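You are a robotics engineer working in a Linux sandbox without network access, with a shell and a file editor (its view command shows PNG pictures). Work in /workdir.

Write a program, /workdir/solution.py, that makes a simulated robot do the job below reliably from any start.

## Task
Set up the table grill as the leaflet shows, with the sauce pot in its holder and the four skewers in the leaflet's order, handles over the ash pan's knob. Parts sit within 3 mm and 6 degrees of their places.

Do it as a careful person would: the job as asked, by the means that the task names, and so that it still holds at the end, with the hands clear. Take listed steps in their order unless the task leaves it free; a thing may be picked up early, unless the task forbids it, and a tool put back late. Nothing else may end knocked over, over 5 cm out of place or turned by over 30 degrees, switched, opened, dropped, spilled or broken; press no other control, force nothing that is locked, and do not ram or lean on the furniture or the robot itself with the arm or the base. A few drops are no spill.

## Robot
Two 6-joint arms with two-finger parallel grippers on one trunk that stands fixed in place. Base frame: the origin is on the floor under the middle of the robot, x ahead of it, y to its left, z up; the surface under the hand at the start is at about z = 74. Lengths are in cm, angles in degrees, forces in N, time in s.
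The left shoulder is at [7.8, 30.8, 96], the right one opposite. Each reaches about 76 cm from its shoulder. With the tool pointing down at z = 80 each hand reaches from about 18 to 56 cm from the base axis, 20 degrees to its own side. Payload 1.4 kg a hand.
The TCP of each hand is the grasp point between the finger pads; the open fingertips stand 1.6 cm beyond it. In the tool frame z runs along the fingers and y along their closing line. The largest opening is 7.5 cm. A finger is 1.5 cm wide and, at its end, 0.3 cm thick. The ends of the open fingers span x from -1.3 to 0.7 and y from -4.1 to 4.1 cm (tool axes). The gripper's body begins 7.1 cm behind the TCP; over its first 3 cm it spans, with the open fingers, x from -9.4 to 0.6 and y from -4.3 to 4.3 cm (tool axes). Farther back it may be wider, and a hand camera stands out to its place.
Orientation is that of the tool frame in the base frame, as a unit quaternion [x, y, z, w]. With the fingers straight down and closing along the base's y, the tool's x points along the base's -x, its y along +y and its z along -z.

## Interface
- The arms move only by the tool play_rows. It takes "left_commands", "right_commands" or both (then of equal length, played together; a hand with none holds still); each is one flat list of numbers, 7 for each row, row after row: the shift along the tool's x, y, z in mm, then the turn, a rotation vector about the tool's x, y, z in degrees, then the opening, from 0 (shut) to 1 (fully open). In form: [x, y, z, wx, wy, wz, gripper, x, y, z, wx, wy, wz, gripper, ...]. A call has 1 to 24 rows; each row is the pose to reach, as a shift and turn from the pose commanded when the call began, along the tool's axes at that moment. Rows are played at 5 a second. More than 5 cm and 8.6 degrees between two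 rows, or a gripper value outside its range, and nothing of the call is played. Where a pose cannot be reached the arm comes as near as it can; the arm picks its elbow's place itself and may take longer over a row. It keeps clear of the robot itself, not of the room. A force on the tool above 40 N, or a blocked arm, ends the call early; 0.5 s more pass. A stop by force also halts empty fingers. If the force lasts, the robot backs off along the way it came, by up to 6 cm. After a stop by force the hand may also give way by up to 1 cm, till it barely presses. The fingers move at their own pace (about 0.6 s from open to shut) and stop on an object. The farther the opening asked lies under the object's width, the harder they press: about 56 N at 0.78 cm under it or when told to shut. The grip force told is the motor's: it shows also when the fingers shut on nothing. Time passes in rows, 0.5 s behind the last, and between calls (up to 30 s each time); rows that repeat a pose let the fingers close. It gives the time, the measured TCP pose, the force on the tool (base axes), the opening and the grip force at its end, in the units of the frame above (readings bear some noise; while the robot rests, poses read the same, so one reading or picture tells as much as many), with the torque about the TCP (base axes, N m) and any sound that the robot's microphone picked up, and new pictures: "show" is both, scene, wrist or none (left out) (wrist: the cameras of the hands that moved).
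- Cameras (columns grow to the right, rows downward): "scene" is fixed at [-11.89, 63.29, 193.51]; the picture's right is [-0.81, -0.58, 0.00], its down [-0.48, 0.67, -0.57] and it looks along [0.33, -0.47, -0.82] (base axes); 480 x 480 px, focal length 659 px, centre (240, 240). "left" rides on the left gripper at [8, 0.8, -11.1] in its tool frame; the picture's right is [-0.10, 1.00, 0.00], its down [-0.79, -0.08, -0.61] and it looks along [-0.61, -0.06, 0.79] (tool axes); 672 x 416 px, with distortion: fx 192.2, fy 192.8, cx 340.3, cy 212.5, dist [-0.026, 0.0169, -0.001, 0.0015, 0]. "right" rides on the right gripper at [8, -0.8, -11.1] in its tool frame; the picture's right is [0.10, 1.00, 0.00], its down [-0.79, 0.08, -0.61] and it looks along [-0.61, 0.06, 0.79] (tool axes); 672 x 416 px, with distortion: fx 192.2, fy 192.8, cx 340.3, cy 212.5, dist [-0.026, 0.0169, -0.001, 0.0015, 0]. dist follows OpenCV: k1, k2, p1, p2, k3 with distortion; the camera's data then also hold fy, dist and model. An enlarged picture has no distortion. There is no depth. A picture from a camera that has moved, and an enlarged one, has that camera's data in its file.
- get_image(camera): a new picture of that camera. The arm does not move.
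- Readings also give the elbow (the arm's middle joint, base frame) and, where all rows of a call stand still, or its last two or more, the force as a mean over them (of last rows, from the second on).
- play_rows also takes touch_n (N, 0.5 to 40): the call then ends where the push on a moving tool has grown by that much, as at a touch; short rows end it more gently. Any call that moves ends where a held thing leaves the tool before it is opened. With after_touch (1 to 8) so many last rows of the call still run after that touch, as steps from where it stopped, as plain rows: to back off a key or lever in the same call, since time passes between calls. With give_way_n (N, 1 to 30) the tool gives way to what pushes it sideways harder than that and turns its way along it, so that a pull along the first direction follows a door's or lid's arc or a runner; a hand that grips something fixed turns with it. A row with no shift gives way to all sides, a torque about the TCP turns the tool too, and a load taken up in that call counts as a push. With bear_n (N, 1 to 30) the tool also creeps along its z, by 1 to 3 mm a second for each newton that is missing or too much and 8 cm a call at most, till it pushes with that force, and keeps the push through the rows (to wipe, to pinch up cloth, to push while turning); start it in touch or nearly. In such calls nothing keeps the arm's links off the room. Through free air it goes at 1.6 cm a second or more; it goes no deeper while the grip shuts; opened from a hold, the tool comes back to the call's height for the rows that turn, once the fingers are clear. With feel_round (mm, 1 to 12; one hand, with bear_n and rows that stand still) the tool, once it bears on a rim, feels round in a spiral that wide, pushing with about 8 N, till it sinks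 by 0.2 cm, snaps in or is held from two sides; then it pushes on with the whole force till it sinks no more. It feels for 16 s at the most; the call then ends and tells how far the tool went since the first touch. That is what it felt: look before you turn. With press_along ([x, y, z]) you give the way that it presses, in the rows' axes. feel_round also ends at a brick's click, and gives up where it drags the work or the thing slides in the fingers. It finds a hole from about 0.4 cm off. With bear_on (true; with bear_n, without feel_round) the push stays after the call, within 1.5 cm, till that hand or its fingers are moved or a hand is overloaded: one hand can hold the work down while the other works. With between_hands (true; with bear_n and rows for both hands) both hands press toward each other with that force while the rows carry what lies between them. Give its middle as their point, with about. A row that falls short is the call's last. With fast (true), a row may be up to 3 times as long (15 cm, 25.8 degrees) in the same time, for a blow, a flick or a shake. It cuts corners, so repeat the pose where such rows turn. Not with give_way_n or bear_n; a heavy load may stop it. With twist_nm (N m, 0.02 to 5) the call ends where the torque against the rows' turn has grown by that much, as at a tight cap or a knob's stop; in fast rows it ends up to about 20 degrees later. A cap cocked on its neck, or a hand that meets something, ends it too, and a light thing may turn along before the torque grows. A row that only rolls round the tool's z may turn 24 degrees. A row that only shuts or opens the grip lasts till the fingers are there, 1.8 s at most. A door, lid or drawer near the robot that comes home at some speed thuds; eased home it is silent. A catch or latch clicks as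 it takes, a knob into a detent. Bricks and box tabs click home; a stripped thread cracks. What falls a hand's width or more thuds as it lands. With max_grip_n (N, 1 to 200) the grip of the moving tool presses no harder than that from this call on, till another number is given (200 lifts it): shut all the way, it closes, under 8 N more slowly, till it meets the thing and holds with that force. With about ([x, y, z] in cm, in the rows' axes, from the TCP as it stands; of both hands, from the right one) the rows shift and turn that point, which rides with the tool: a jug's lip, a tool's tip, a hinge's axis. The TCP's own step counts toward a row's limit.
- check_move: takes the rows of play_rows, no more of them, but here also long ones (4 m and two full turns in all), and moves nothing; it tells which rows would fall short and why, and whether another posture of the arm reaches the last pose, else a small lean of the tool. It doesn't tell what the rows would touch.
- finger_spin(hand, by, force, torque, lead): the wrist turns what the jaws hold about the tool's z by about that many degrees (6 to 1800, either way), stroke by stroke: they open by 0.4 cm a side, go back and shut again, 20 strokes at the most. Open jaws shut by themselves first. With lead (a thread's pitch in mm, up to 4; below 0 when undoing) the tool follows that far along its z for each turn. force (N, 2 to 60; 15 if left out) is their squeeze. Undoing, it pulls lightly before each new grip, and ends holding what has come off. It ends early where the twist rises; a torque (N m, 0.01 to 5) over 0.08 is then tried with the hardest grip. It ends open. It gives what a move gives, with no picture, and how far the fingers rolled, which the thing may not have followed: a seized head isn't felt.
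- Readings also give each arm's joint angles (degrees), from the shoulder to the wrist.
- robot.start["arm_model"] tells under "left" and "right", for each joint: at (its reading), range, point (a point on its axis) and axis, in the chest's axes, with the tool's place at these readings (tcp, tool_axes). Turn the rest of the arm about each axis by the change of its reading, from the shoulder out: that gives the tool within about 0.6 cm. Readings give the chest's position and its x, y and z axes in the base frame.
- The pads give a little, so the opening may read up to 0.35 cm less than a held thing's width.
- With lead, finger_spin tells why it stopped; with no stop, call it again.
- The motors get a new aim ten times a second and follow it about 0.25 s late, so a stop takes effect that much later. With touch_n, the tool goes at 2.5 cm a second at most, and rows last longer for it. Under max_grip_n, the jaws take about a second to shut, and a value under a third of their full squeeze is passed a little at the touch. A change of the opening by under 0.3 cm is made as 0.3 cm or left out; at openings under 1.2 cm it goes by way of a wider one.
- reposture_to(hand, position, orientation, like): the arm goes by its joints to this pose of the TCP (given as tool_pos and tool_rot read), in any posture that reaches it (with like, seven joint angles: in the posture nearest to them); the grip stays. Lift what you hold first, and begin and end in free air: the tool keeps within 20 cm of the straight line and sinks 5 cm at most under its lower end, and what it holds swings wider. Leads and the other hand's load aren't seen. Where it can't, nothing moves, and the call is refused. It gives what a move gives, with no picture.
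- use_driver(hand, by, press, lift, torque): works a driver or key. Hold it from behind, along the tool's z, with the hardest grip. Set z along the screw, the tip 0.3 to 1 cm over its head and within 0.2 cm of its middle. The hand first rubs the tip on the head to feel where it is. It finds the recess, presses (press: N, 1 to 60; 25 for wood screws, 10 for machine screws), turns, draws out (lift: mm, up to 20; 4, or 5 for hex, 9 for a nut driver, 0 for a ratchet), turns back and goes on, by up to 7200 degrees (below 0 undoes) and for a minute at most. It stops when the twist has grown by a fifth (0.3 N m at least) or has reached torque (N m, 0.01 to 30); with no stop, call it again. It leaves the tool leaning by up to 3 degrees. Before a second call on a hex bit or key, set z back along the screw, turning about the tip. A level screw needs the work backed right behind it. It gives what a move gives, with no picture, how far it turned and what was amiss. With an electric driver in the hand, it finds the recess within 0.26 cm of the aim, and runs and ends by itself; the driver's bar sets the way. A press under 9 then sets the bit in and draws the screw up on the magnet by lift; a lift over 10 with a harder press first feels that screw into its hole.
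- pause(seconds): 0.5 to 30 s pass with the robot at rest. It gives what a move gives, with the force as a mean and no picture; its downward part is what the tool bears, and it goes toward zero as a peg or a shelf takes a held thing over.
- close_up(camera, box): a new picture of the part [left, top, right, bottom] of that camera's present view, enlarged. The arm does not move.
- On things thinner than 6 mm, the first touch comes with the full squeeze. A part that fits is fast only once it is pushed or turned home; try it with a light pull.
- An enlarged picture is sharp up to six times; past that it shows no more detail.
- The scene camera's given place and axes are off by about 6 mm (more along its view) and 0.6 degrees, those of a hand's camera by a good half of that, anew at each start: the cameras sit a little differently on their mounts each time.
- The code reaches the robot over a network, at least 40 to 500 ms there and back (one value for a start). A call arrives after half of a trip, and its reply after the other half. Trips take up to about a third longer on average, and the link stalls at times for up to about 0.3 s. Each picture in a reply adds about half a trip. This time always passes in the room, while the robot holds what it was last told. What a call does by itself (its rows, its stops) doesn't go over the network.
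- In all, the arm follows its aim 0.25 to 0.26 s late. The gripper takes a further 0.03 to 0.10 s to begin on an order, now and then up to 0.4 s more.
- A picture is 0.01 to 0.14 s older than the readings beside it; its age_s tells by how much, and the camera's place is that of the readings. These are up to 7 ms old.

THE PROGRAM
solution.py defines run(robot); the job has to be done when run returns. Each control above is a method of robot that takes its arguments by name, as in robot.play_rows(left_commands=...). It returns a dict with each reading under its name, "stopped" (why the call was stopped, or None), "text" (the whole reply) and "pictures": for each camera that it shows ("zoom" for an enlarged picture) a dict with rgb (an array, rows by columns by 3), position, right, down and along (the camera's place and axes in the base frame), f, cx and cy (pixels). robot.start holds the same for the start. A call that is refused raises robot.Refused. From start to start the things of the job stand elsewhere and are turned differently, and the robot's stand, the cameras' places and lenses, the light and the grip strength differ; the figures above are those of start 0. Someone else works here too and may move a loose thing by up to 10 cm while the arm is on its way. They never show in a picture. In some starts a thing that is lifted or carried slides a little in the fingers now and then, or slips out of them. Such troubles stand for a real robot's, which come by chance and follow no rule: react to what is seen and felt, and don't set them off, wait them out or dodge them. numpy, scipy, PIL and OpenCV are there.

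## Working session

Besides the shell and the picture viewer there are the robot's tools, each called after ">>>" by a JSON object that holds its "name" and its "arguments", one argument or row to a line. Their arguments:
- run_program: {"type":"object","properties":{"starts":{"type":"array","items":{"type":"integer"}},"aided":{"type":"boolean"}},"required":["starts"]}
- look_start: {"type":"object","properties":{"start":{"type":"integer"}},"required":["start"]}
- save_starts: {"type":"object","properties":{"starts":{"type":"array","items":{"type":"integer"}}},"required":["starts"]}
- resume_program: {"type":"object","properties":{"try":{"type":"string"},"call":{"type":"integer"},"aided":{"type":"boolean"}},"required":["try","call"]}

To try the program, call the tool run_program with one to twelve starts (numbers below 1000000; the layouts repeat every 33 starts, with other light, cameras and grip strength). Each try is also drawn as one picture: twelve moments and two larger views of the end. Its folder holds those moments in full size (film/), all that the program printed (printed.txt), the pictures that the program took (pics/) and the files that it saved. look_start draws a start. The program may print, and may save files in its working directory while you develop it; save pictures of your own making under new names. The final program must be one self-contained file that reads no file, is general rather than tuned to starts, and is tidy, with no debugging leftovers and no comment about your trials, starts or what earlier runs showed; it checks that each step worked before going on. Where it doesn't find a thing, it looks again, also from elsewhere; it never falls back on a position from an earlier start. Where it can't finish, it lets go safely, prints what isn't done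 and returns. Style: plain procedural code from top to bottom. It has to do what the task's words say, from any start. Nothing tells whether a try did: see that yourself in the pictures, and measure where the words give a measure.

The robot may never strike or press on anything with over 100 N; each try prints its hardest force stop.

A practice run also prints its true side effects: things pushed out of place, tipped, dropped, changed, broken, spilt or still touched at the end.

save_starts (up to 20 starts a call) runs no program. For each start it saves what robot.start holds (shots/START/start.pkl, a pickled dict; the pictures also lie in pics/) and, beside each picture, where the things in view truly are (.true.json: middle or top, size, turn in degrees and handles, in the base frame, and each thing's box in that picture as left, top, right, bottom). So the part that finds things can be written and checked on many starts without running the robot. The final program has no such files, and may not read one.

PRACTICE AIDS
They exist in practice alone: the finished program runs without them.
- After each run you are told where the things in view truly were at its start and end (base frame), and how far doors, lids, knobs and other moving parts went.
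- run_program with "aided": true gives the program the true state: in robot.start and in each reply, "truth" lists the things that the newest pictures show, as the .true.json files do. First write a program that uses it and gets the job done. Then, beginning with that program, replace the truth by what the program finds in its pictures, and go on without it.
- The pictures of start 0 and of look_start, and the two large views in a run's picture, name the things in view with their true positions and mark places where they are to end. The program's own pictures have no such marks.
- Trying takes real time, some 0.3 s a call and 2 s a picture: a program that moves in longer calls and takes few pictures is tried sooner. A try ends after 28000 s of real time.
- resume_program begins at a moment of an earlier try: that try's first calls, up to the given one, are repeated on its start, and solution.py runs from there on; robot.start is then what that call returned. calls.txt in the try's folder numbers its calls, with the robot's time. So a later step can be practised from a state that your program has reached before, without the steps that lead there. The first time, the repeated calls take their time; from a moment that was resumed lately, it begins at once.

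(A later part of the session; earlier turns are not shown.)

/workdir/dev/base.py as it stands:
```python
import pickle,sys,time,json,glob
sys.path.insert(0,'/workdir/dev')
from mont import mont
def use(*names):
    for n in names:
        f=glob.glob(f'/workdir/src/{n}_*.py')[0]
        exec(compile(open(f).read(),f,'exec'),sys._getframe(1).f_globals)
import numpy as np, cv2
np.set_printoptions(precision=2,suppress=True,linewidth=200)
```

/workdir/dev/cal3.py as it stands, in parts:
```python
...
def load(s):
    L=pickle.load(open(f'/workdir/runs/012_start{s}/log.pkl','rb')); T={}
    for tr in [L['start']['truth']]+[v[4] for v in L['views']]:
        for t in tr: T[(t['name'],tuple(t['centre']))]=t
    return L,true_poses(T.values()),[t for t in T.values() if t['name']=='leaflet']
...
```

```bash
cd /workdir; cat src/h_move.py src/i_look.py
```

```text
# ---------------------------------------------------------------- moving the arms
#
# job.aim[hand] is the pose last commanded. The joints stick within a band round their command; rocking the command across
# that band, by FRICTION degrees either way, makes them follow its middle.

FRICTION = np.array([0.45, 1.2, -1.0, -0.85, 0.62, 0.6])


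def held_by(job, hand):
    return next((name for name in job.on if job.on[name] == hand), None)


def play(job, hand, aims, **options):
    """Command these poses, one row each; a call that is stopped raises RuntimeError."""
    for first in range(0, len(aims), 24):
        batch = aims[first:first + 24]
        rows = [np.r_[to_six(inv(job.aim[hand]) @ T) * [10, 10, 10, 1, 1, 1], job.opening[hand] / 7.5] for T in batch]
        job.reply = job.robot.play_rows(**{hand + "_commands": np.ravel(rows).tolist()}, **options)
        job.aim[hand] = batch[-1]
        if job.reply["stopped"]:
            job.aim[hand] = read_pose(job.reply, hand)
            raise RuntimeError(f"the {hand} arm was stopped: {job.reply['stopped']}")


def aim_for(job, hand, T):
    """The command that brings the tool truly to this pose, or near it within the joints' limits."""
    return tool_at(hand, np.clip(joints_to(job, hand, T), LOW + 2, HIGH - 2))


def between(A, B, pace, turn):
    distance, angle = gap(A, B)
    count = int(max(distance / pace, angle / turn)) + 1
    return [blend(A, B, (k + 1) / count) for k in range(count)]


def rocked(hand, aims, sizes):
    signs = np.where(np.arange(len(aims)) % 4 < 2, 1.0, -1.0)
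    return [tool_at(hand, joints_for(hand, T) + sign * size * FRICTION) for T, sign, size in zip(aims, signs, sizes)] + aims[-1:]


def settle(job, hand):
    """Bring a hand in free air to rest in the middle of its joints' bands."""
    play(job, hand, rocked(hand, [job.aim[hand]] * 14, np.linspace(1.7, 0.9, 14)))
    job.aim[hand] = read_pose(job.reply, hand)


def glide_to_aim(job, hand, aim, pace=0.3):
    path = between(job.aim[hand], aim, pace, 3 * pace)
    play(job, hand, rocked(hand, path + [aim] * 12, np.r_[np.full(len(path), 1.25), np.linspace(1.5, 0.9, 12)]))


def glide(job, hand, T, pace=0.3):
    """Move the tool slowly and exactly along a straight line to a true pose."""
    glide_to_aim(job, hand, aim_for(job, hand, T), pace)


def set_fingers(job, hand, opening, force=60):
    job.opening[hand] = opening
    play(job, hand, [job.aim[hand]] * 3, max_grip_n=force)
    return job.reply[hand + "_opening"]


def travel(job, hand, T):
    """Take the hand and what it holds to a true pose, over everything that stands in the way."""
    load, start = held_by(job, hand), tool_pose(job, hand)
    points = np.vstack([BODY, finger_points(7.5)] + ([carry(job.place[load], SKIN[load])] if load else []))
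    a, b = joints_to(job, hand, start), joints_to(job, hand, T)
    path = np.array([corrected(hand, job.error[hand], q, tool_at(hand, q)) for q in np.linspace(a, b, int(np.abs(b - a).max() / 2.5) + 2)])
    points = spread_out(path, points)
    lifts = np.maximum(under(relief(standing(job), 2.4), points) + 3.5 - points[..., 2], 0).max(1)
    lifts = np.minimum(np.maximum.accumulate(lifts), np.maximum.accumulate(lifts[::-1])[::-1])
    lifts = np.max([lifts, np.r_[lifts[1:], 0], np.r_[0, lifts[:-1]]], 0)
    aims = [job.aim[hand]]
    for k, P in enumerate([shift(0, 0, lift) @ P for lift, P in zip(lifts, path)] + [T]):
        aims += between(aims[-1], aim_for(job, hand, P), 2.0 if k in (0, len(path)) else 3.5, 6.0)
        aims += aims[-1:] * 2 * (k in (0, len(path) - 1))
    play(job, hand, aims[1:])


def stand_aside(job, hand):
    T = aimed(hand, (22, 50 * SIDE[hand], 100))
    if gap(tool_pose(job, hand), T)[0] > 6:
        travel(job, hand, T)


def go(job, hand, T):
    stand_aside(job, OTHER[hand])
    travel(job, hand, T)
    settle(job, hand)
# ---------------------------------------------------------------- looking

TILES = ([0, 0, 336, 208], [336, 0, 672, 208])


def zoom(job, hand, window):
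    return job.robot.close_up(camera=hand, box=[int(side) for side in window])["pictures"]["zoom"]


def take_view(job, hand, windows, whole=True):
    shots = ([job.robot.get_image(camera=hand)["pictures"][hand]] if whole else []) + [zoom(job, hand, window) for window in windows]
    read, joints = given_pose(shots[0]) @ inv(job.given_mount[hand]), read_joints(job.reply, hand)
    tool = corrected(hand, job.error[hand], joints, read)
    return {"hand": hand, "read": read, "joints": joints, "tool": tool, "guess": tool, "slack": (0.6, 0.6, 0.6, 1.5, 1.5, 1.5),
            "cover": hull(hand_solids(job.reply[hand + "_opening"], 0.25)), "pictures": [prepare(shot, job.mount[hand]) for shot in shots]}


def window_on(job, hand, points, least=170):
    """The part of the hand's picture that shows these points."""
    pixels = project(job.lens[hand], carry(inv(tool_pose(job, hand) @ job.mount[hand]), points))
    low, high = np.clip([pixels.min(0) - 12, pixels.max(0) + 12], 0, [672, 416])
    size = np.array([1, 416 / 672]) * np.clip(np.max((high - low) * [1, 672 / 416]), least, 400)
    corner = np.clip((low + high - size) / 2, 0, [672, 416] - size)
    return [*corner, *(corner + size)]


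def outline_points(job, hand, names):
    """Points on the named things that the hand does not hide from its camera."""
    tool = tool_pose(job, hand)
    points = np.vstack([carry(where(job, name), SKIN[name]) for name in names])
    seen = carry(inv(tool @ job.mount[hand]), points)
    shown = in_frame(job.lens[hand], seen) & (seen[:, 1] < 0.25 * seen[:, 2])
    return points[shown] if shown.any() else points


def align(job, view, pictures):
    """The view's tool, turned so that the edges of the things on the table lie about where the pictures have edges."""
    camera, steps = view["tool"] @ pictures[0]["mount"], np.arange(-4, 4.1, 0.5)
    turns = np.array(list(itertools.product(steps, steps, (-2, -1, 0, 1, 2))))
    R, scores, total = Rotation.from_rotvec(turns, degrees=True).as_matrix().astype(np.float32), 0, 1e-6
    for picture in pictures:
        rows = []
        for name, T in standing(job, job.lost):
            index = edges_in_view(picture, camera, SHAPES[name], T, blockers_of(job, view, [name]))
            seen, _, _, lengths = edge_lines(picture, inv(camera) @ T, SHAPES[name], index)
            rows += list(np.c_[seen, SHAPES[name]["runs"][index] @ (inv(camera) @ T)[:3, :3].T, lengths * (0.3 if name == "grate" else 1)])
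        if len(rows) > 30:
            rows = np.array(rows, np.float32)
            length = rows[:, 6].sum()
            rows = rows[np.searchsorted(np.cumsum(rows[:, 6]), (np.arange(300) + 0.5) / 300 * length)]
            scores += edge_scores(picture, 1 if picture["f"] < 300 else 2, rows[:, :3] @ R, rows[:, 3:6] @ R).mean(1) * length
            total += length
    return camera @ pose(R[np.argmax(scores / total - 0.002 * np.sum(turns ** 2, 1))]) @ inv(pictures[0]["mount"])


def register(job, view, pictures, tries=6):
    """Find the pose of the view's tool among the things on the table, as they are known."""
    names = [name for name, _ in standing(job, job.lost)]
    rigid, rng, best = {name: [0.01] * 6 for name in names}, np.random.default_rng(0), (-1, view["tool"])
    for k in range(tries):
        start = {**view, "tool": view["guess"] @ shift(*rng.normal(0, 0.6 * (k > 0), 3)), "pictures": pictures}
        start["tool"] = start["tool"] if k == 1 else align(job, start, pictures)
        poses, shares = match(job, [start], names, (0.7, 0.6, 0.5, 0.4, 0.3, 0.25), slack=rigid)
        mark = sum(share * length for share, length in shares.values()) / (sum(length for _, length in shares.values()) + 1)
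        best = max(best, (mark, poses[0]), key=lambda pair: pair[0])
        if mark > 0.7:
            break
    TRACE('  register', k, best[0], to_six(inv(view["guess"]) @ best[1]))
    view["tool"] = best[1]


def look(job, hand, focus):
    """Improve all poses by a new view with a close-up of the focus; things that are not where they were are sought in it.

    Returns the names of the things that it shows in their known places.
    """
    view = take_view(job, hand, [window_on(job, hand, outline_points(job, hand, focus))])
    register(job, view, view["pictures"][:1], 4)
    names = [name for name in job.place if name not in job.lost]
    poses, shares = match(job, [view], names, (0.5, 0.4, 0.3, 0.25, 0.2, 0.15, 0.1, 0.08))
    seen = [name for name in shares if shares[name][0] > (0.3 if name in RAILS else 0.45)]
    missed = [name for name in shares if name not in seen and shares[name][1] > (150 if name in focus else 500)]
    if missed:
        view["tool"] = poses[0]
        poses, _ = match(job, [view], seen, (0.3, 0.2, 0.1, 0.08))
    adopt(job, [view], poses, seen)
    learn_error(job, view)
    TRACE_LOOK(job, view, shares, focus)
    for name in missed:
        if job.on[name] is None:
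            job.lost.update(with_load(job, name))
            seek(job, [view], name)
    return seen


def seek(job, views, name):
    """Search the views for a lost thing near its last place, and for what it carried."""
    if enter(job, views, name, job.place.get(name) if job.on.get(name) is None else where(job, name)):
        job.lost -= set(with_load(job, name))
    return name in job.place and name not in job.lost


def viewpoint(job, target, turn=0):
    """The hand and the tool's pose for a good view of a point on the table; turn picks among several."""
    hand = "left" if (target[1] > -4) != (turn % 3 == 2 and abs(target[1]) < 25) else "right"
    away = unit(np.r_[target[:2] - [6, 30 * SIDE[hand]], 0])
    tools = np.array([aimed(hand, np.r_[(target - away * back)[:2], z], tilt, (0, 30, 0, -30)[turn % 4])
                      for back in np.arange(-4, 40, 4.0) for z in (96, 100, 104) for tilt in (0, 10, 20, 30)])
    seen = (np.linalg.inv(tools @ job.mount[hand]) @ np.r_[target, 1])[:, :3]
    points = spread_out(tools, np.vstack([BODY, finger_points(7.5)]))
    cost = np.abs(seen[:, 1] / seen[:, 2] + 0.33) * 8 + np.abs(np.linalg.norm(seen, axis=1) - 36) / 8 + reach_cost(job, hand, tools, 0)
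    cost[(under(relief(standing(job), 4), points) > points[..., 2] - 3).any(1)] = np.inf
    return hand, tools[cost.argmin()]


def search(job, name):
    """Look for a thing from several sides: round its last place if it had one, and else all over the table."""
    last = [where(job, name)[:3, 3] * [1, 1, 0] + [0, 0, TABLE]] * 3 if name in job.place else []
    for turn, target in enumerate(last + [np.array([x, y, TABLE]) for x, y in ((45, -45), (45, -8), (45, 30), (65, 15), (65, -30), (30, -20))]):
        hand, T = viewpoint(job, target, turn if turn < len(last) else 0)
        job.opening[hand] = 7.5
        go(job, hand, T)
        view = take_view(job, hand, TILES)
        register(job, view, view["pictures"])
        improve(job, [view])
        learn_error(job, view)
        if enter(job, [view], name) if turn >= len(last) else seek(job, [view], name):
            job.lost -= set(with_load(job, name))
            return
    raise RuntimeError(f"the {name} is not to be found")


def learn_mount(job, hand, pictures):
    """Where the camera truly sits on the hand, from close-ups of the open fingertips."""
    ties = [(None, "tool", np.eye(4), [0.001] * 6), (None, "tips", np.eye(4), (0.3, 0.3, 0.3, 0.05, 0.05, 0.05))]
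    poses, shares = fit({"tool": np.eye(4), "tips": np.eye(4)}, ties, [(picture, "tool", "tips", FINGERTIPS, ()) for picture in pictures],
                        (0.35, 0.3, 0.25, 0.2, 0.15, 0.1, 0.07, 0.05))
    TRACE('mount', hand, to_six(poses["tips"]), shares)
    if shares["tips"][0] > 0.4:
        job.mount[hand] = inv(poses["tips"]) @ job.mount[hand]


def survey(job, sideways=26):
    """Find the things from two poses of each hand. Returns the views."""
    near, far = [], []
    for hand in SIDE:
        views, tips = [], []
        for x, z, tilt in ((27, 105, 12), (42, 108, 24)):
            go(job, hand, shift(x, sideways * SIDE[hand], z) @ spin(1, -tilt) @ DOWN)
            views.append(take_view(job, hand, TILES, False))
            tips.append(prepare(zoom(job, hand, [230, 160, 450, 296]), job.mount[hand]))
        learn_mount(job, hand, tips)
        for picture in views[0]["pictures"] + views[1]["pictures"]:
            picture["mount"] = job.mount[hand]
        learn_wood(job, views[0])
        near.append(views[0])
        far.append(views[1])
    TRACE_SAVE('survey', job, (near, far))
    return take_in(job, near, far)


def take_in(job, near, far):
    views = anchor(job, [{**view, "slack": (0.5, 0.5, 0.5, 3, 3, 3)} for view in far])
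    if views:
        improve(job, views, (0.6, 0.5, 0.4, 0.3, 0.3, 0.2))
        for view in views:
            learn_error(job, view)
        for view in near:
            if view["hand"] in job.last_seen_at:
                view["tool"] = view["guess"] = corrected(view["hand"], job.error[view["hand"]], view["joints"], view["read"])
                view["slack"] = (0.3, 0.3, 0.3, 0.8, 0.8, 0.8)
                register(job, view, view["pictures"])
                views.append(view)
        improve(job, views)
        for name in ("ash pan", "rail stand", "skewer rest", "grate", "pot", "leaflet", *RAILS, *FOODS):
            enter(job, views, name)
    return views


# The foods' printed colours against the paper: brightness, red over green and green over blue (logarithms).
PRINTED = {"sausage": (-0.8, 0.45, 0.05), "maize": (-0.65, 0.2, 0.45), "pepper": (-0.9, -0.15, 0.2), "cheese": (-0.25, 0.02, 0.12)}


def printed_order(job, view, picture):
    """The four foods from left to right in the leaflet's last panel, and how badly their colours fit."""
    u, w = np.meshgrid(np.arange(7, 26, 0.1), np.arange(15, -1, -0.1))
    seen = carry(inv(view["tool"] @ picture["mount"]) @ where(job, "leaflet") @ BOARD, np.stack([u, 0 * u, w], -1))
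    shown = in_frame(picture, seen)
    if shown.mean() < 0.4:
        return np.inf, None
    tint = tints(sample(picture["tones"][0], project(picture, seen)))
    paper = shown & (tint[..., 0] > np.percentile(tint[shown][:, 0], 50))
    patches = cv2.blur(tint - np.median(tint[paper], 0), (5, 13)) + 9 * ~shown[..., None]
    misfit = {food: np.sum(((patches - colour) / [0.3, 0.1, 0.1]) ** 2, -1) for food, colour in PRINTED.items()}
    best = min((sum(misfit[food][:, k * step:k * step + 130] for k, food in enumerate(order)).min(), order)
               for order in itertools.permutations(FOODS) for step in range(12, 18))
    TRACE('order', best)
    return best
```

```bash
cd /workdir; cat src/j_work.py src/z_run.py; cat dev/trace.py dev/build.py; ls; ls runs 2>/dev/null | tail
```

```text
# ---------------------------------------------------------------- taking things and letting them go

def goal(job, hand, base, T, rise=0.0):
    """The tool's pose that brings its load, or the empty tool, above the pose T on a base thing (None for the table)."""
    load = held_by(job, hand)
    return shift(0, 0, rise) @ (where(job, base) @ T if base else T) @ (inv(job.place[load]) if load else np.eye(4))


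def home_in(job, hand, base, T, rise, within, tries=3):
    """Move to that goal, then look and correct. within and the result: the miss sideways, in height and in angle."""
    load = held_by(job, hand)
    focus = [name for name in (base, load) if name]
    for turn in range(tries):
        target = goal(job, hand, base, T, rise)
        glide(job, hand, target, 0.5 if gap(tool_pose(job, hand), target)[0] > 3 else 0.3)
        watch(job, hand, focus)
        held = job.place[load] if load else np.eye(4)
        now, wanted = tool_pose(job, hand) @ held, goal(job, hand, base, T, rise) @ held
        left = np.array([np.linalg.norm((now - wanted)[:2, 3]), abs(now[2, 3] - wanted[2, 3]), gap(now, wanted)[1]])
        TRACE('home', base, load, rise, to_six(inv(goal(job, hand, base, T, rise) @ held) @ tool_pose(job, hand) @ held), 'lag', to_six(read_pose(job.reply, hand) @ inv(job.aim[hand]))[3:], read_pose(job.reply, hand)[:3, 3] - job.aim[hand][:3, 3])
        if np.all(left < within):
            break
        job.aim[hand] = blend(job.aim[hand], read_pose(job.reply, hand), 0.7)
    return left


def watch(job, hand, focus):
    """Look, and make sure that the things in focus are where they should be."""
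    seen = look(job, hand, focus)
    for name in focus:
        if name not in seen and job.on[name] != hand:
            raise RuntimeError(f"the {name} is not seen where it was")


def close_on(job, hand, name, grasp):
    job.opening[hand] = grasp["opening"]
    go(job, hand, goal(job, hand, name, grasp["pose"], 7))
    watch(job, hand, [name])
    home_in(job, hand, name, grasp["pose"], 3.6, (0.35, 0.6, 2.0))
    home_in(job, hand, name, grasp["pose"], 0, (0.22, 0.3, 1.2))
    off = to_six(inv(tool_pose(job, hand)) @ where(job, name) @ grasp["pose"])
    width = set_fingers(job, hand, 0, 18 if name == "pot" else 60)
    TRACE('closed', name, width, off)
    if not max(0.12, grasp["width"] - 0.5) < width < grasp["width"] + 0.35:
        set_fingers(job, hand, grasp["opening"])
        raise RuntimeError(f"the fingers did not get the {name}")
    put(job, name, hand, from_six(off * [1, 0, 1, 0, 1, 0]) @ inv(grasp["pose"]))
    job.grasp[hand] = grasp


def pick(job, hand, name, grasp):
    close_on(job, hand, name, grasp)
    glide(job, hand, shift(0, 0, 3.5) @ tool_pose(job, hand), 0.25)


def let_go(job, hand, base, T):
    """Open the fingers, with the load at the pose T on a base thing, and draw the hand up."""
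    name = held_by(job, hand)
    set_fingers(job, hand, min(job.grasp[hand]["opening"], job.grasp[hand]["width"] + 1.4))
    put(job, name, base, T)
    glide(job, hand, shift(0, 0, 4.5) @ tool_pose(job, hand), 0.4)
    set_fingers(job, hand, 7.5)
    look(job, hand, [name, base] if base else [name])


def set_down(job, hand, spot):
    go(job, hand, goal(job, hand, None, spot, 6))
    watch(job, hand, [held_by(job, hand)])
    home_in(job, hand, None, spot, 1.2, (0.6, 0.5, 2.5), 2)
    glide(job, hand, goal(job, hand, None, spot, -0.4))
    let_go(job, hand, None, spot)


# ---------------------------------------------------------------- the parts into their places

def lower_into(job, hand, seat):
    """Bring the load down into its seat on the grill."""
    name = held_by(job, hand)
    above = {"grate": 5.8, "pot": 1.6}.get(name, 3.0 if name in RAILS else 2.2)
    go(job, hand, goal(job, hand, "grill", seat, above + 3))
    watch(job, hand, ["grill", name])
    for _ in range(3):
        home_in(job, hand, "grill", seat, above, (0.17, 0.45, 1.2), 4)
        if home_in(job, hand, "grill", seat, 0.5, (0.12, 0.4, 2.0))[:2].max() < 0.5:
            break
    else:
        raise RuntimeError(f"the {name} does not go into its place")
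    glide(job, hand, goal(job, hand, "grill", seat, -0.25), 0.15)
    let_go(job, hand, "grill", seat)


def slide_in_pan(job, hand, seat):
    before = shift(0, -PAN_START, 0.35) @ seat
    go(job, hand, goal(job, hand, "grill", before, 10))
    watch(job, hand, ["grill", "ash pan"])
    home_in(job, hand, "grill", before, 3, (0.5, 0.8, 2.5), 2)
    home_in(job, hand, "grill", before, 0, (0.2, 0.17, 1.0), 5)
    for out in (10.5, PAN_STOP):
        if home_in(job, hand, "grill", shift(0, -out, 0.3) @ seat, 0, (0.35, 0.3, 2.0), 2)[0] > 0.8:
            glide(job, hand, goal(job, hand, "grill", before))
            raise RuntimeError("the ash pan does not go into its slot")
    glide(job, hand, goal(job, hand, "grill", shift(0, -PAN_STOP, -0.1) @ seat))
    let_go(job, hand, "grill", shift(0, -PAN_STOP, 0) @ seat)


def push_pan(job):
    """Push the ash pan home by its knob, with the fingers shut."""
    out = -6.5 - job.place["ash pan"][1, 3]
    pushes = np.array([pinch((0, -10.2, 4.1), heading, tilt) for heading in (0, 180) for tilt in (0, 12, 24, 35)])
    grill, grids = where(job, "grill"), surroundings(standing(job, ["ash pan"]))
    costs = [sum(reach_cost(job, hand, grill @ shift(0, -y, 0) @ pushes) + crowding(grids, grill @ shift(0, -y, 0) @ pushes, 0)
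                 for y in (0, out + 1.5)) + np.tile([0, 0.3, 0.6, 0.9], 2) for hand in SIDE]
    cost, hand, k = cheapest(np.array(costs))
    if not np.isfinite(cost):
        raise RuntimeError("the ash pan's knob is out of reach")
    job.opening[hand] = 0
    go(job, hand, goal(job, hand, "grill", shift(0, -out - 1.5, 0) @ pushes[k], 6))
    watch(job, hand, ["grill", "ash pan"])
    home_in(job, hand, "grill", shift(0, -out - 1.5, 0) @ pushes[k], 0, (0.4, 0.3, 2.5), 2)
    for beyond in (0.4, 1.0, 1.8):
        glide(job, hand, goal(job, hand, "grill", shift(0, beyond, 0) @ pushes[k]), 0.25)
        lag = (inv(where(job, "grill")) @ tool_pose(job, hand))[1, 3] - pushes[k][1, 3]
        job.place["ash pan"][1, 3] = -6.5 + min(lag, 0)
        look(job, hand, ["grill", "ash pan"])
        TRACE('push', beyond, lag, to_six(job.place["ash pan"]))
        if job.place["ash pan"][1, 3] > -6.6:
            break
    glide(job, hand, goal(job, hand, "grill", shift(0, -1.5, 0) @ pushes[k]))


def misplacement(job, name):
    """How far a part on the grill is from its nearest seat, in cm and degrees."""
    T = job.place[name]
    seats = [seat @ spin(2, yaw_of(inv(seat) @ T)) for seat in seats_for(job, name)] if name == "pot" else seats_for(job, name)
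    return min((gap(seat @ shift(*SHAPES[name]["middle"]), T @ shift(*SHAPES[name]["middle"])) for seat in seats), key=lambda g: g[0] + g[1] / 20)


def seated(job, name):
    return job.on.get(name) == "grill" and name not in job.lost and np.all(np.array(misplacement(job, name)) < (0.25, 4.5))


# ---------------------------------------------------------------- dragging the grill, and a grate that lies too far away

def resting(T):
    return flat(T[0, 3], T[1, 3], yaw_of(T))


def drag_grill(job, way):
    """Pull the grill by a wall along as much of its way as one grasp allows."""
    total = np.cumsum(grasp_costs(job, "grill", way, surroundings(standing(job, ["grill"]))), 2)
    steps = np.isfinite(total).sum(2)
    mean = np.take_along_axis(total, np.maximum(steps - 1, 0)[..., None], 2)[..., 0] / np.maximum(steps, 1)
    _, hand, k = cheapest(np.where(steps > 1, mean + 0.5 * (len(way) - steps) + 2 * (steps < len(way)), np.inf))
    count = steps[list(SIDE).index(hand), k]
    if count < 2:
        raise RuntimeError("the grill is out of reach")
    close_on(job, hand, "grill", GRASPS["grill"][k])
    height = tool_pose(job, hand)[2, 3]
    for n, T in enumerate([*way[1:count], way[count - 1]]):
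        target = T @ inv(inv(resting(where(job, "grill"))) @ tool_pose(job, hand))
        now = resting(where(job, "grill"))
        lead = resting(T @ inv(now) @ shift(0, 0, TABLE)) @ shift(0, 0, -TABLE)
        reading = read_pose(job.reply, hand)
        step = aim_for(job, hand, lead @ tool_pose(job, hand)) @ inv(reading)
        aim = step @ job.aim[hand]
        if gap(aim, step @ reading)[0] > 6:
            break
        glide_to_aim(job, hand, aim, 0.5)
        if n % 3 == 2:
            look(job, hand, ["grill"])
        TRACE('drag', n, to_six(inv(T) @ where(job, "grill")), 'lag', to_six(inv(job.aim[hand]) @ read_pose(job.reply, hand)), job.reply[hand + "_opening"], job.reply[hand + "_force"])
    glide_to_aim(job, hand, read_pose(job.reply, hand), 0.5)
    look(job, hand, ["grill"])
    let_go(job, hand, None, resting(where(job, "grill")))


def ready_grill(job):
    """Bring the grill to where its slot is free and all its places are within reach."""
    plan = grill_plan(job)
    if plan is None:
        raise RuntimeError("there is no room to work at the grill")
    way, moves = plan
    TRACE('plan', len(way), to_six(way[-1]), [m[:2] for m in moves])
    for name, hand, grasp, spot in moves:
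        pick(job, hand, name, grasp)
        set_down(job, hand, spot)
    while len(way) > 1:
        drag_grill(job, way)
        here = where(job, "grill")
        nearest = np.argmin([np.linalg.norm(gap(here, T) * np.array([1, 0.2])) for T in way])
        if nearest == 0:
            raise RuntimeError("the grill does not move")
        way = np.array([here, *way[nearest + 1:]])


def draw_grate(job):
    """Draw the grate nearer with the tips of the shut fingers between its bars."""
    here, others = where(job, "grate"), standing(job, ["grate"])
    clear, grids, best = distances(relief(others) > TABLE + 0.1), surroundings(others), (np.inf,)
    for heading in np.arange(-60, 61, 10):
        way = np.array([flat(0, 0, heading, 0) @ shift(-d, 0, 0) @ flat(0, 0, -heading, 0) @ here for d in np.arange(0, 15.0, 2)])
        room = np.minimum.accumulate(under(clear, spread_out(way[1:], footprint("grate"))).min(1))
        lifting = grasp_costs(job, "grate", way[1:], grids).min((0, 1))
        costs = np.where(room > 1, lifting + np.maximum(4 - room, 0) / 2 + np.arange(len(room)) / 12, np.inf)
        toward = here[:3, :3].T @ unit(way[1, :3, 3] - here[:3, 3])
        tip = toward / np.abs(toward / [7.5, 3.4, 1]).max()
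        for hand, tilt in itertools.product(SIDE, (30, 38, 46)):
            tools = np.array([pinch(carry(T, tip), heading, tilt) @ shift(-0.52, 0, -1.55) for T in way[[0, costs.argmin() + 1]]])
            cost = costs.min() + np.sum(reach_cost(job, hand, tools, 3) + crowding(grids, shift(0, 0, 0.3) @ tools, 0)) + tilt / 100
            if cost < best[0]:
                best = cost, hand, inv(here) @ tools[0], way[costs.argmin() + 1]
    if len(best) == 1:
        raise RuntimeError("the grate is out of reach")
    _, hand, hook, end = best
    job.opening[hand] = 0
    go(job, hand, goal(job, hand, "grate", hook, 5))
    watch(job, hand, ["grate"])
    home_in(job, hand, "grate", hook, 1.5, (0.4, 0.3, 2.5), 2)
    start = goal(job, hand, "grate", hook)
    glide(job, hand, shift(0, 0, -0.6) @ start)
    pull = end[:3, 3] - here[:3, 3]
    glide(job, hand, shift(*pull + unit(pull) * 1.2 - 0.6 * UP) @ start, 0.3)
    glide(job, hand, shift(0, 0, 6) @ tool_pose(job, hand), 0.5)
    job.place["grate"] = shift(*pull) @ where(job, "grate")
    job.lost.add("grate")
def new_job(robot):
    start = robot.start
    job = SimpleNamespace(robot=robot, reply=start, on={}, place={}, lost=set(), wood={}, last_seen_at={}, order=None, table=None)
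    job.aim = {hand: read_pose(start, hand) for hand in SIDE}
    job.opening = {hand: 7.5 for hand in SIDE}
    job.error = {hand: np.zeros(12) for hand in SIDE}
    job.doubt = {hand: np.diag(ERROR_AT_FIRST ** 2) for hand in SIDE}
    start = {**start, "pictures": start.get("pictures") if start["t"] < 1 else {h: robot.get_image(camera=h)["pictures"][h] for h in SIDE}}  # TRACE
    job.given_mount = {hand: inv(job.aim[hand]) @ given_pose(start["pictures"][hand]) for hand in SIDE}
    job.mount = dict(job.given_mount)
    job.lens = {hand: {"f": shot["f"], "centre": np.array([shot["cx"], shot["cy"]]), "size": np.array(shot["rgb"].shape[1::-1])}
                for hand, shot in start["pictures"].items()}
    TRACE_START(job)
    return job


def bring(job, name):
    """Take a part one step further toward its place."""
    hand = job.on[name] if job.on[name] in SIDE else None
    if name == "ash pan" and job.on[name] == "grill":
        return push_pan(job)
    seating = seating_costs(job, name, where(job, "grill"))
    cost, hand, k, seat = cheapest(lifting_costs(job, name)[..., None] + seating)
    TRACE('bring', name, cost, hand, k, seat)
    if cost > SECOND_GRASP and name not in RAILS:
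        detour, *move = parking(job, name, seating)
        if detour + SECOND_GRASP < cost:
            pick(job, move[0], name, move[1])
            return set_down(job, move[0], move[2])
    if not np.isfinite(cost):
        return draw_grate(job) if name == "grate" and np.isfinite(seating.min()) else ready_grill(job)
    seat = seats_for(job, name)[seat]
    pick(job, hand, name, GRASPS[name][k])
    return slide_in_pan(job, hand, seat) if name == "ash pan" else lower_into(job, hand, seat)


def find_all(job):
    views = survey(job)
    for name in ("grill", "ash pan", "rail stand", "skewer rest", "grate", "pot", "leaflet", *RAILS, *FOODS):
        if name not in job.place:
            search(job, name)
    misfit, job.order = min((printed_order(job, view, picture) for view in views for picture in view["pictures"]), key=lambda pair: pair[0])
    corners = np.vstack([carry(where(job, name), SHAPES[name]["corners"]) for name in job.place if name not in ("leaflet", *FOODS)])
    job.table = corners[:, 0].min() - 2, corners[:, 0].max(), corners[:, 1].min() - 2, corners[:, 1].max() + 2


def run(robot):
    job = new_job(robot)
    job.grasp = {}
    TRACE_RESUME(job)
    if not job.place:
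        find_all(job)
        ready_grill(job)
    for name in PARTS:
        for attempt in range(5):
            if seated(job, name):
                break
            TRACE_STATE(job, name)
            if name in job.lost:
                search(job, name)
            bring(job, name)
        TRACE('done', name, misplacement(job, name))
    for hand in SIDE:
        stand_aside(job, hand)
# development only
import pickle as _pk, time as _tm, sys as _sys, copy as _cp
_sys.path.insert(0,'/workdir/dev')
np.set_printoptions(precision=2,suppress=True,linewidth=220)
_T0=_tm.time(); _N=[0]; _TRUTH={}; _CALLS=[0]; _JOB=[None]
def TRACE(*a):
    t=_JOB[0].reply['t'] if _JOB[0] else 0
    open('trace.txt','a').write('[%d %.0f %.0f] '%(_CALLS[0],t,_tm.time()-_T0)+' '.join(('%.2f'%x if isinstance(x,(float,np.floating)) else str(x)) for x in a)+'\n')
class _Spy:
    def __init__(s,r): s.r=r; s.start=r.start; s.Refused=r.Refused
    def __getattr__(s,k):
        def f(**kw):
            _CALLS[0]+=1; r=getattr(s.r,k)(**kw)
            if r.get('truth') is not None and k=='get_image': _TRUTH['now']=r['truth']
            if r.get('sound'): TRACE('SOUND',r['sound'])
            elif k=='play_rows':
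                extra=[l for l in r['text'].split('\n') if l and not l.startswith(('t:','left_','right_','chest','left joints allow','right joints allow'))]
                if extra: TRACE('TEXT',extra)
            return r
        return f
def TRACE_START(job): job.robot=_Spy(job.robot); _JOB[0]=job
def _slim(v): return {**v,'pictures':[{k:x for k,x in p.items() if k in('rgb','f','centre','mount','size')} for p in v['pictures']]}
def _state(job): return {k:_cp.deepcopy(v) for k,v in vars(job).items() if k not in('robot','reply','lens')}|{'reply':{k:v for k,v in job.reply.items() if k not in('pictures',)},'lens':{h:{k:p[k] for k in('f','centre','size')} for h,p in job.lens.items()}}
def TRACE_SAVE(tag,job,views):
    _pk.dump((_state(job),[[_slim(v) for v in vs] for vs in views],_TRUTH.get('now')),open(f'{tag}.pkl','wb'))
def TRACE_STATE(job,tag): _pk.dump(_state(job),open(f'state_{_CALLS[0]}.pkl','wb')); TRACE('STATE',tag)
def TRACE_LOOK(job,view,shares,focus):
    from mot1 import true_poses
    _N[0]+=1; o=''
    tr=_TRUTH.get('now')
    if tr:
        W=true_poses(tr); ref=[n for n in focus if n in W and n not in RAILS and job.on[n] not in SIDE]
        for n in focus:
            for t in tr:
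                if ref and n!=ref[0]:
                    for m,T in true_poses([t]).items():
                        if (m==n or (m in RAILS and n in RAILS)):
                            X=inv(W[ref[0]])@T; Y=inv(where(job,ref[0]))@where(job,n)
                            mid=np.r_[SHAPES[n]['middle'],1]; c=(inv(W[ref[0]])@np.r_[t['centre'],1])[:3]; d=(Y@mid)[:3]-c
                            if np.linalg.norm(d)<2.5: o+=f' | {n} true {c} err {d} yaw {(yaw_of(Y)-yaw_of(X)+90)%180-90:.1f} tilt {t["tilt"]} est {np.degrees(np.arccos(min(1,Y[2,2]))):.1f}'
    TRACE('look',_N[0],view['hand'][0],'corr %.2f %.1f'%gap(view['guess'],view['tool']),' '.join('%s%s %.2f/%d'%('*'*(n in focus),n[:5],*shares[n]) for n in shares if n in focus or (shares[n][0]<0.5 and shares[n][1]>200)),o)
    st=_state(job); v=_slim(view)
    for p in v['pictures']: p['rgb']=cv2.imencode('.jpg',p['rgb'],[1,95])[1]
    _pk.dump((st,v,tr),open(f'look{_N[0]}.pkl','wb'))
def TRACE_RESUME(job):
    import os
    if job.reply['t']>1 and os.path.exists('/workdir/dev/resume.pkl'):
        st=_pk.load(open('/workdir/dev/resume.pkl','rb'))
        for k,v in st.items():
            if k not in('reply',): setattr(job,k,v)
import glob,sys,re
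final='final' in sys.argv
parts=[open(f).read().strip('\n') for f in sorted(glob.glob('/workdir/src/*.py'))]
extra=[a for a in sys.argv[1:] if a.endswith('.py')]
s='\n\n\n'.join(parts)+'\n'
if final: s=''.join(l for l in s.splitlines(True) if 'TRACE' not in l)
else: s+='\n\n'+open('/workdir/dev/trace.py').read()+''.join('\n'+open(f).read() for f in extra)
s=re.sub(r'\n{4,}','\n\n\n',s)
compile(s,'s','exec');open('/workdir/solution.py','w').write(s);print(len(s.splitlines()),'lines')
dev
pics
runs
shots
solution.py
src
start0
view
013_start14
013_start23
013_start28
013_start4
014_start30
014_start5
015_start30
015_start5
016_start25
016_start30
```

```bash
cd /workdir; ls runs/016_start25 | head -30; ls runs/016_start25/film; cat dev/mot1.py | head -40; cat dev/lib.py dev/show.py dev/ed.py; python3 - <<'E'
import json,glob
f=sorted(glob.glob('shots/0/*.true.json')+glob.glob('shots/0/pics/*.true.json'))
print(f)
for t in json.load(open(f[-1])) if isinstance(json.load(open(f[-1])),list) else json.load(open(f[-1])).values(): print(t)
E
```

```text
calls.txt
film
film.png
look1.pkl
look10.pkl
look11.pkl
look12.pkl
look13.pkl
look14.pkl
look15.pkl
look16.pkl
look17.pkl
look18.pkl
look19.pkl
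look2.pkl
look20.pkl
look21.pkl
look22.pkl
look23.pkl
look24.pkl
look25.pkl
look26.pkl
look27.pkl
look28.pkl
look29.pkl
look3.pkl
look30.pkl
look31.pkl
look32.pkl
look33.pkl
00_0s.png
01_31s.png
02_52s.png
03_94s.png
04_125s.png
05_164s.png
06_200s.png
07_252s.png
08_322s.png
09_406s.png
10_477s.png
11_590s.png
from base import *
use('a','b','c','d','e')
def read_pose(r,h): return pose(Rotation.from_quat(r[h+'_tool_rot']).as_matrix(),r[h+'_tool_pos'])
def six(q): return np.delete(np.array(q,float),2)
def row(C,T,g):
    v=to_six(inv(C)@T); return list(v[:3]*10)+list(v[3:])+[g]
def fk(h,q): return arm_frames(h,q)[-1]
def jpath(h,A,B,sp=4.0,sr=7.5):
    qa,qb=joints_for(h,A),joints_for(h,B)
    assert joint_room(qb)>0,qb
    for n in range(1,200):
        P=[fk(h,qa+(qb-qa)*k/n) for k in range(n+1)]
        d=np.array([gap(P[k+1],P[k]) for k in range(n)]).max(0)
        if d[0]<sp and d[1]<sr: return P[1:]
def lpath(A,B,sp=2.0,sr=4):
    d,a=gap(A,B); n=int(max(d/sp,a/sr))+1
    return [blend(A,B,(k+1)/n) for k in range(n)]
class M: pass
def init(robot):
    M.robot=robot; M.r=robot.start; M.cmd={h:read_pose(robot.start,h) for h in SIDE}; M.g={h:1.0 for h in SIDE}
def play(h,P,**kw):
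    for i in range(0,len(P),24):
        Q=P[i:i+24]
        M.r=M.robot.play_rows(**{h+'_commands':[float(x) for T in Q for x in row(M.cmd[h],T,M.g[h])]},**kw)
        M.cmd[h]=Q[-1]
        if M.r['stopped']: print('STOP',M.r['stopped']); M.cmd[h]=read_pose(M.r,h); break
    return M.r
def goto(h,T,**kw): return play(h,jpath(h,M.cmd[h],T),**kw)
def tool(h,p,tilt=0,roll=0,az=None,lean=0):
    if az is None: az=np.degrees(np.arctan2(p[1]-30*SIDE[h],p[0]-6))
    return shift(*p)@spin(2,az)@spin(1,-tilt)@spin(0,lean)@spin(2,roll)@DOWN
NAMES={'table grill':'grill','ash pan':'ash pan','fire grate':'grate','rail stand':'rail stand','skewer rest':'skewer rest','sauce pot':'pot','sausage skewer':'sausage','maize skewer':'maize','pepper skewer':'pepper','cheese skewer':'cheese'}
def true_poses(things):
    out={}
    for t in things:
        n=t['name'];T=flat(*t['centre'][:2],t['yaw'],t['centre'][2]-t['size'][2]/2)
        if n=='table grill': T=T@shift(-3.05,0,0)
        if n=='ash pan': T=T@shift(0,-4.55,0)
        if n=='rail stand': T=T@spin(2,90)
        if n.endswith('skewer'): T=flat(*t['centre'][:2],t['yaw'],t['centre'][2])@shift(0,3.45,0)
from base import *
import glob as _g
for _f in sorted(_g.glob('/workdir/src/*.py')): exec(compile(open(_f).read(),_f,'exec'))
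from mot1 import true_poses,overlay,start_truth
VERB=[]
def TRACE(*a): VERB.append(' '.join(('%.2f'%x if isinstance(x,(float,np.floating)) else str(x)) for x in a))
def TRACE_LOOK(*a): pass
def TRACE_SAVE(*a): pass
def TRACE_STATE(*a): pass
def revive(v):
    for p in v['pictures']:
        if p['rgb'].ndim<3: p['rgb']=cv2.imdecode(p['rgb'],1)
        t=p['rgb'].astype(np.float32);p['tones']=[cv2.GaussianBlur(t,(0,0),s) for s in (0.8,1.6,3.2)]
    return v
def rd(run,s): return glob.glob(f'/workdir/runs/{int(run):03d}_*{s}')[0] if not os.path.exists(f'/workdir/runs/{int(run):03d}_start{s}') else f'/workdir/runs/{int(run):03d}_start{s}'
import os
def load_look(run,s,n):
    st,v,tr=pickle.load(open(rd(run,s)+f'/look{n}.pkl','rb'));return SimpleNamespace(**st),revive(v),tr
def load_views(run,s,tag='survey'):
    st,vs,tr=pickle.load(open(rd(run,s)+f'/{tag}.pkl','rb'));return SimpleNamespace(**st),[[revive(v) for v in x] for x in vs]
def draw(job,v,scale=1):
    return [np.ascontiguousarray(overlay(p,v['tool']@p['mount'],[(SHAPES[n],where(job,n)) for n in job.place],scale,[(v['cover'],v['tool'])])) for p in v['pictures']]
from lib import *
run,s=sys.argv[1:3];ims=[];lab=[]
for n in sys.argv[3:]:
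    job,v,tr=load_look(run,int(s),n.rstrip('r'))
    ims+=[p['rgb'][::-1,::-1,::-1] for p in v['pictures']] if n.endswith('r') else [im[::-1,::-1] for im in draw(job,v)];lab+=[n]*len(v['pictures'])
mont(ims,2,'/workdir/view/a.png',1,lab)
def sub(p,*pairs):
    import glob
    p=glob.glob('/workdir/src/'+p+'_*.py')[0] if len(p)==1 else p
    s=open(p).read()
    for a,b in pairs:
        assert a in s,(p,a)
        s=s.replace(a,b)
    open(p,'w').write(s)
def cut(p,a,b,new):
    import glob
    p=glob.glob('/workdir/src/'+p+'_*.py')[0]
    s=open(p).read();i=s.index(a);j=s.index(b,i+1) if b else len(s)
    open(p,'w').write(s[:i]+new+s[j:])
['shots/0/pics/000_left.true.json', 'shots/0/pics/000_right.true.json', 'shots/0/pics/000_scene.true.json']
0.0
[{'name': 'table grill', 'centre': [45.3, -13.5, 78.6], 'size': [31.5, 13.0, 9.2], 'yaw': -89.0, 'tilt': 0, 'foot_top_z': [74.0, 83.2], 'box': [164, 131, 273, 243]}, {'name': 'ash pan', 'centre': [34.4, 17.0, 75.4], 'size': [16.8, 15.3, 2.8], 'yaw': -164.0, 'tilt': 0, 'foot_top_z': [74.0, 76.8], 'box': [136, 286, 229, 345]}, {'name': 'fire grate', 'centre': [65.2, 10.8, 75.6], 'size': [20.4, 11.6, 3.2], 'yaw': 103.0, 'tilt': 0, 'foot_top_z': [74.0, 77.2], 'box': [52, 181, 137, 247]}, {'name': 'notched rail', 'centre': [35.1, 35.5, 77.4], 'size': [24.4, 0.8, 6.0], 'yaw': 3.0, 'tilt': 0, 'foot_top_z': [74.4, 80.4], 'box': [97, 354, 173, 411]}, {'name': 'notched rail', 'centre': [35.3, 31.1, 77.4], 'size': [24.4, 0.8, 6.0], 'yaw': 3.0, 'tilt': 0, 'foot_top_z': [74.4, 80.4], 'box': [124, 344, 187, 392]}, {'name': 'sausage skewer', 'centre': [42.1, -46.2, 77.3], 'size': [2.7, 22.1, 2.6], 'yaw': -79.0, 'tilt': 0, 'foot_top_z': [76.1, 78.6], 'box': [275, 93, 360, 123]}, {'name': 'maize skewer', 'centre': [40.3, -36.7, 77.3], 'size':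 [3.2, 22.1, 3.2], 'yaw': -79.0, 'tilt': 0, 'foot_top_z': [75.8, 78.9], 'box': [260, 117, 347, 149]}, {'name': 'pepper skewer', 'centre': [43.0, -50.9, 77.3], 'size': [2.8, 22.1, 2.7], 'yaw': -79.0, 'tilt': 0, 'foot_top_z': [76.0, 78.7], 'box': [297, 81, 366, 110]}, {'name': 'cheese skewer', 'centre': [41.2, -41.4, 77.3], 'size': [2.6, 22.1, 2.1], 'yaw': -79.0, 'tilt': 0, 'foot_top_z': [76.3, 78.4], 'box': [268, 105, 353, 136]}, {'name': 'sauce pot', 'centre': [28.0, -3.9, 76.2], 'size': [5.0, 5.0, 4.4], 'yaw': 14.0, 'tilt': 0, 'foot_top_z': [74.0, 78.4], 'box': [257, 237, 281, 266]}, {'name': 'rail stand', 'centre': [35.2, 33.3, 75.0], 'size': [6.8, 27.0, 2.0], 'yaw': -87.0, 'tilt': 0, 'foot_top_z': [74.0, 76.0], 'box': [90, 349, 196, 423]}, {'name': 'skewer rest', 'centre': [45.0, -43.2, 76.3], 'size': [22.8, 12.0, 4.6], 'yaw': -79.0, 'tilt': 0, 'foot_top_z': [74.0, 78.6], 'box': [262, 76, 337, 156]}]
```

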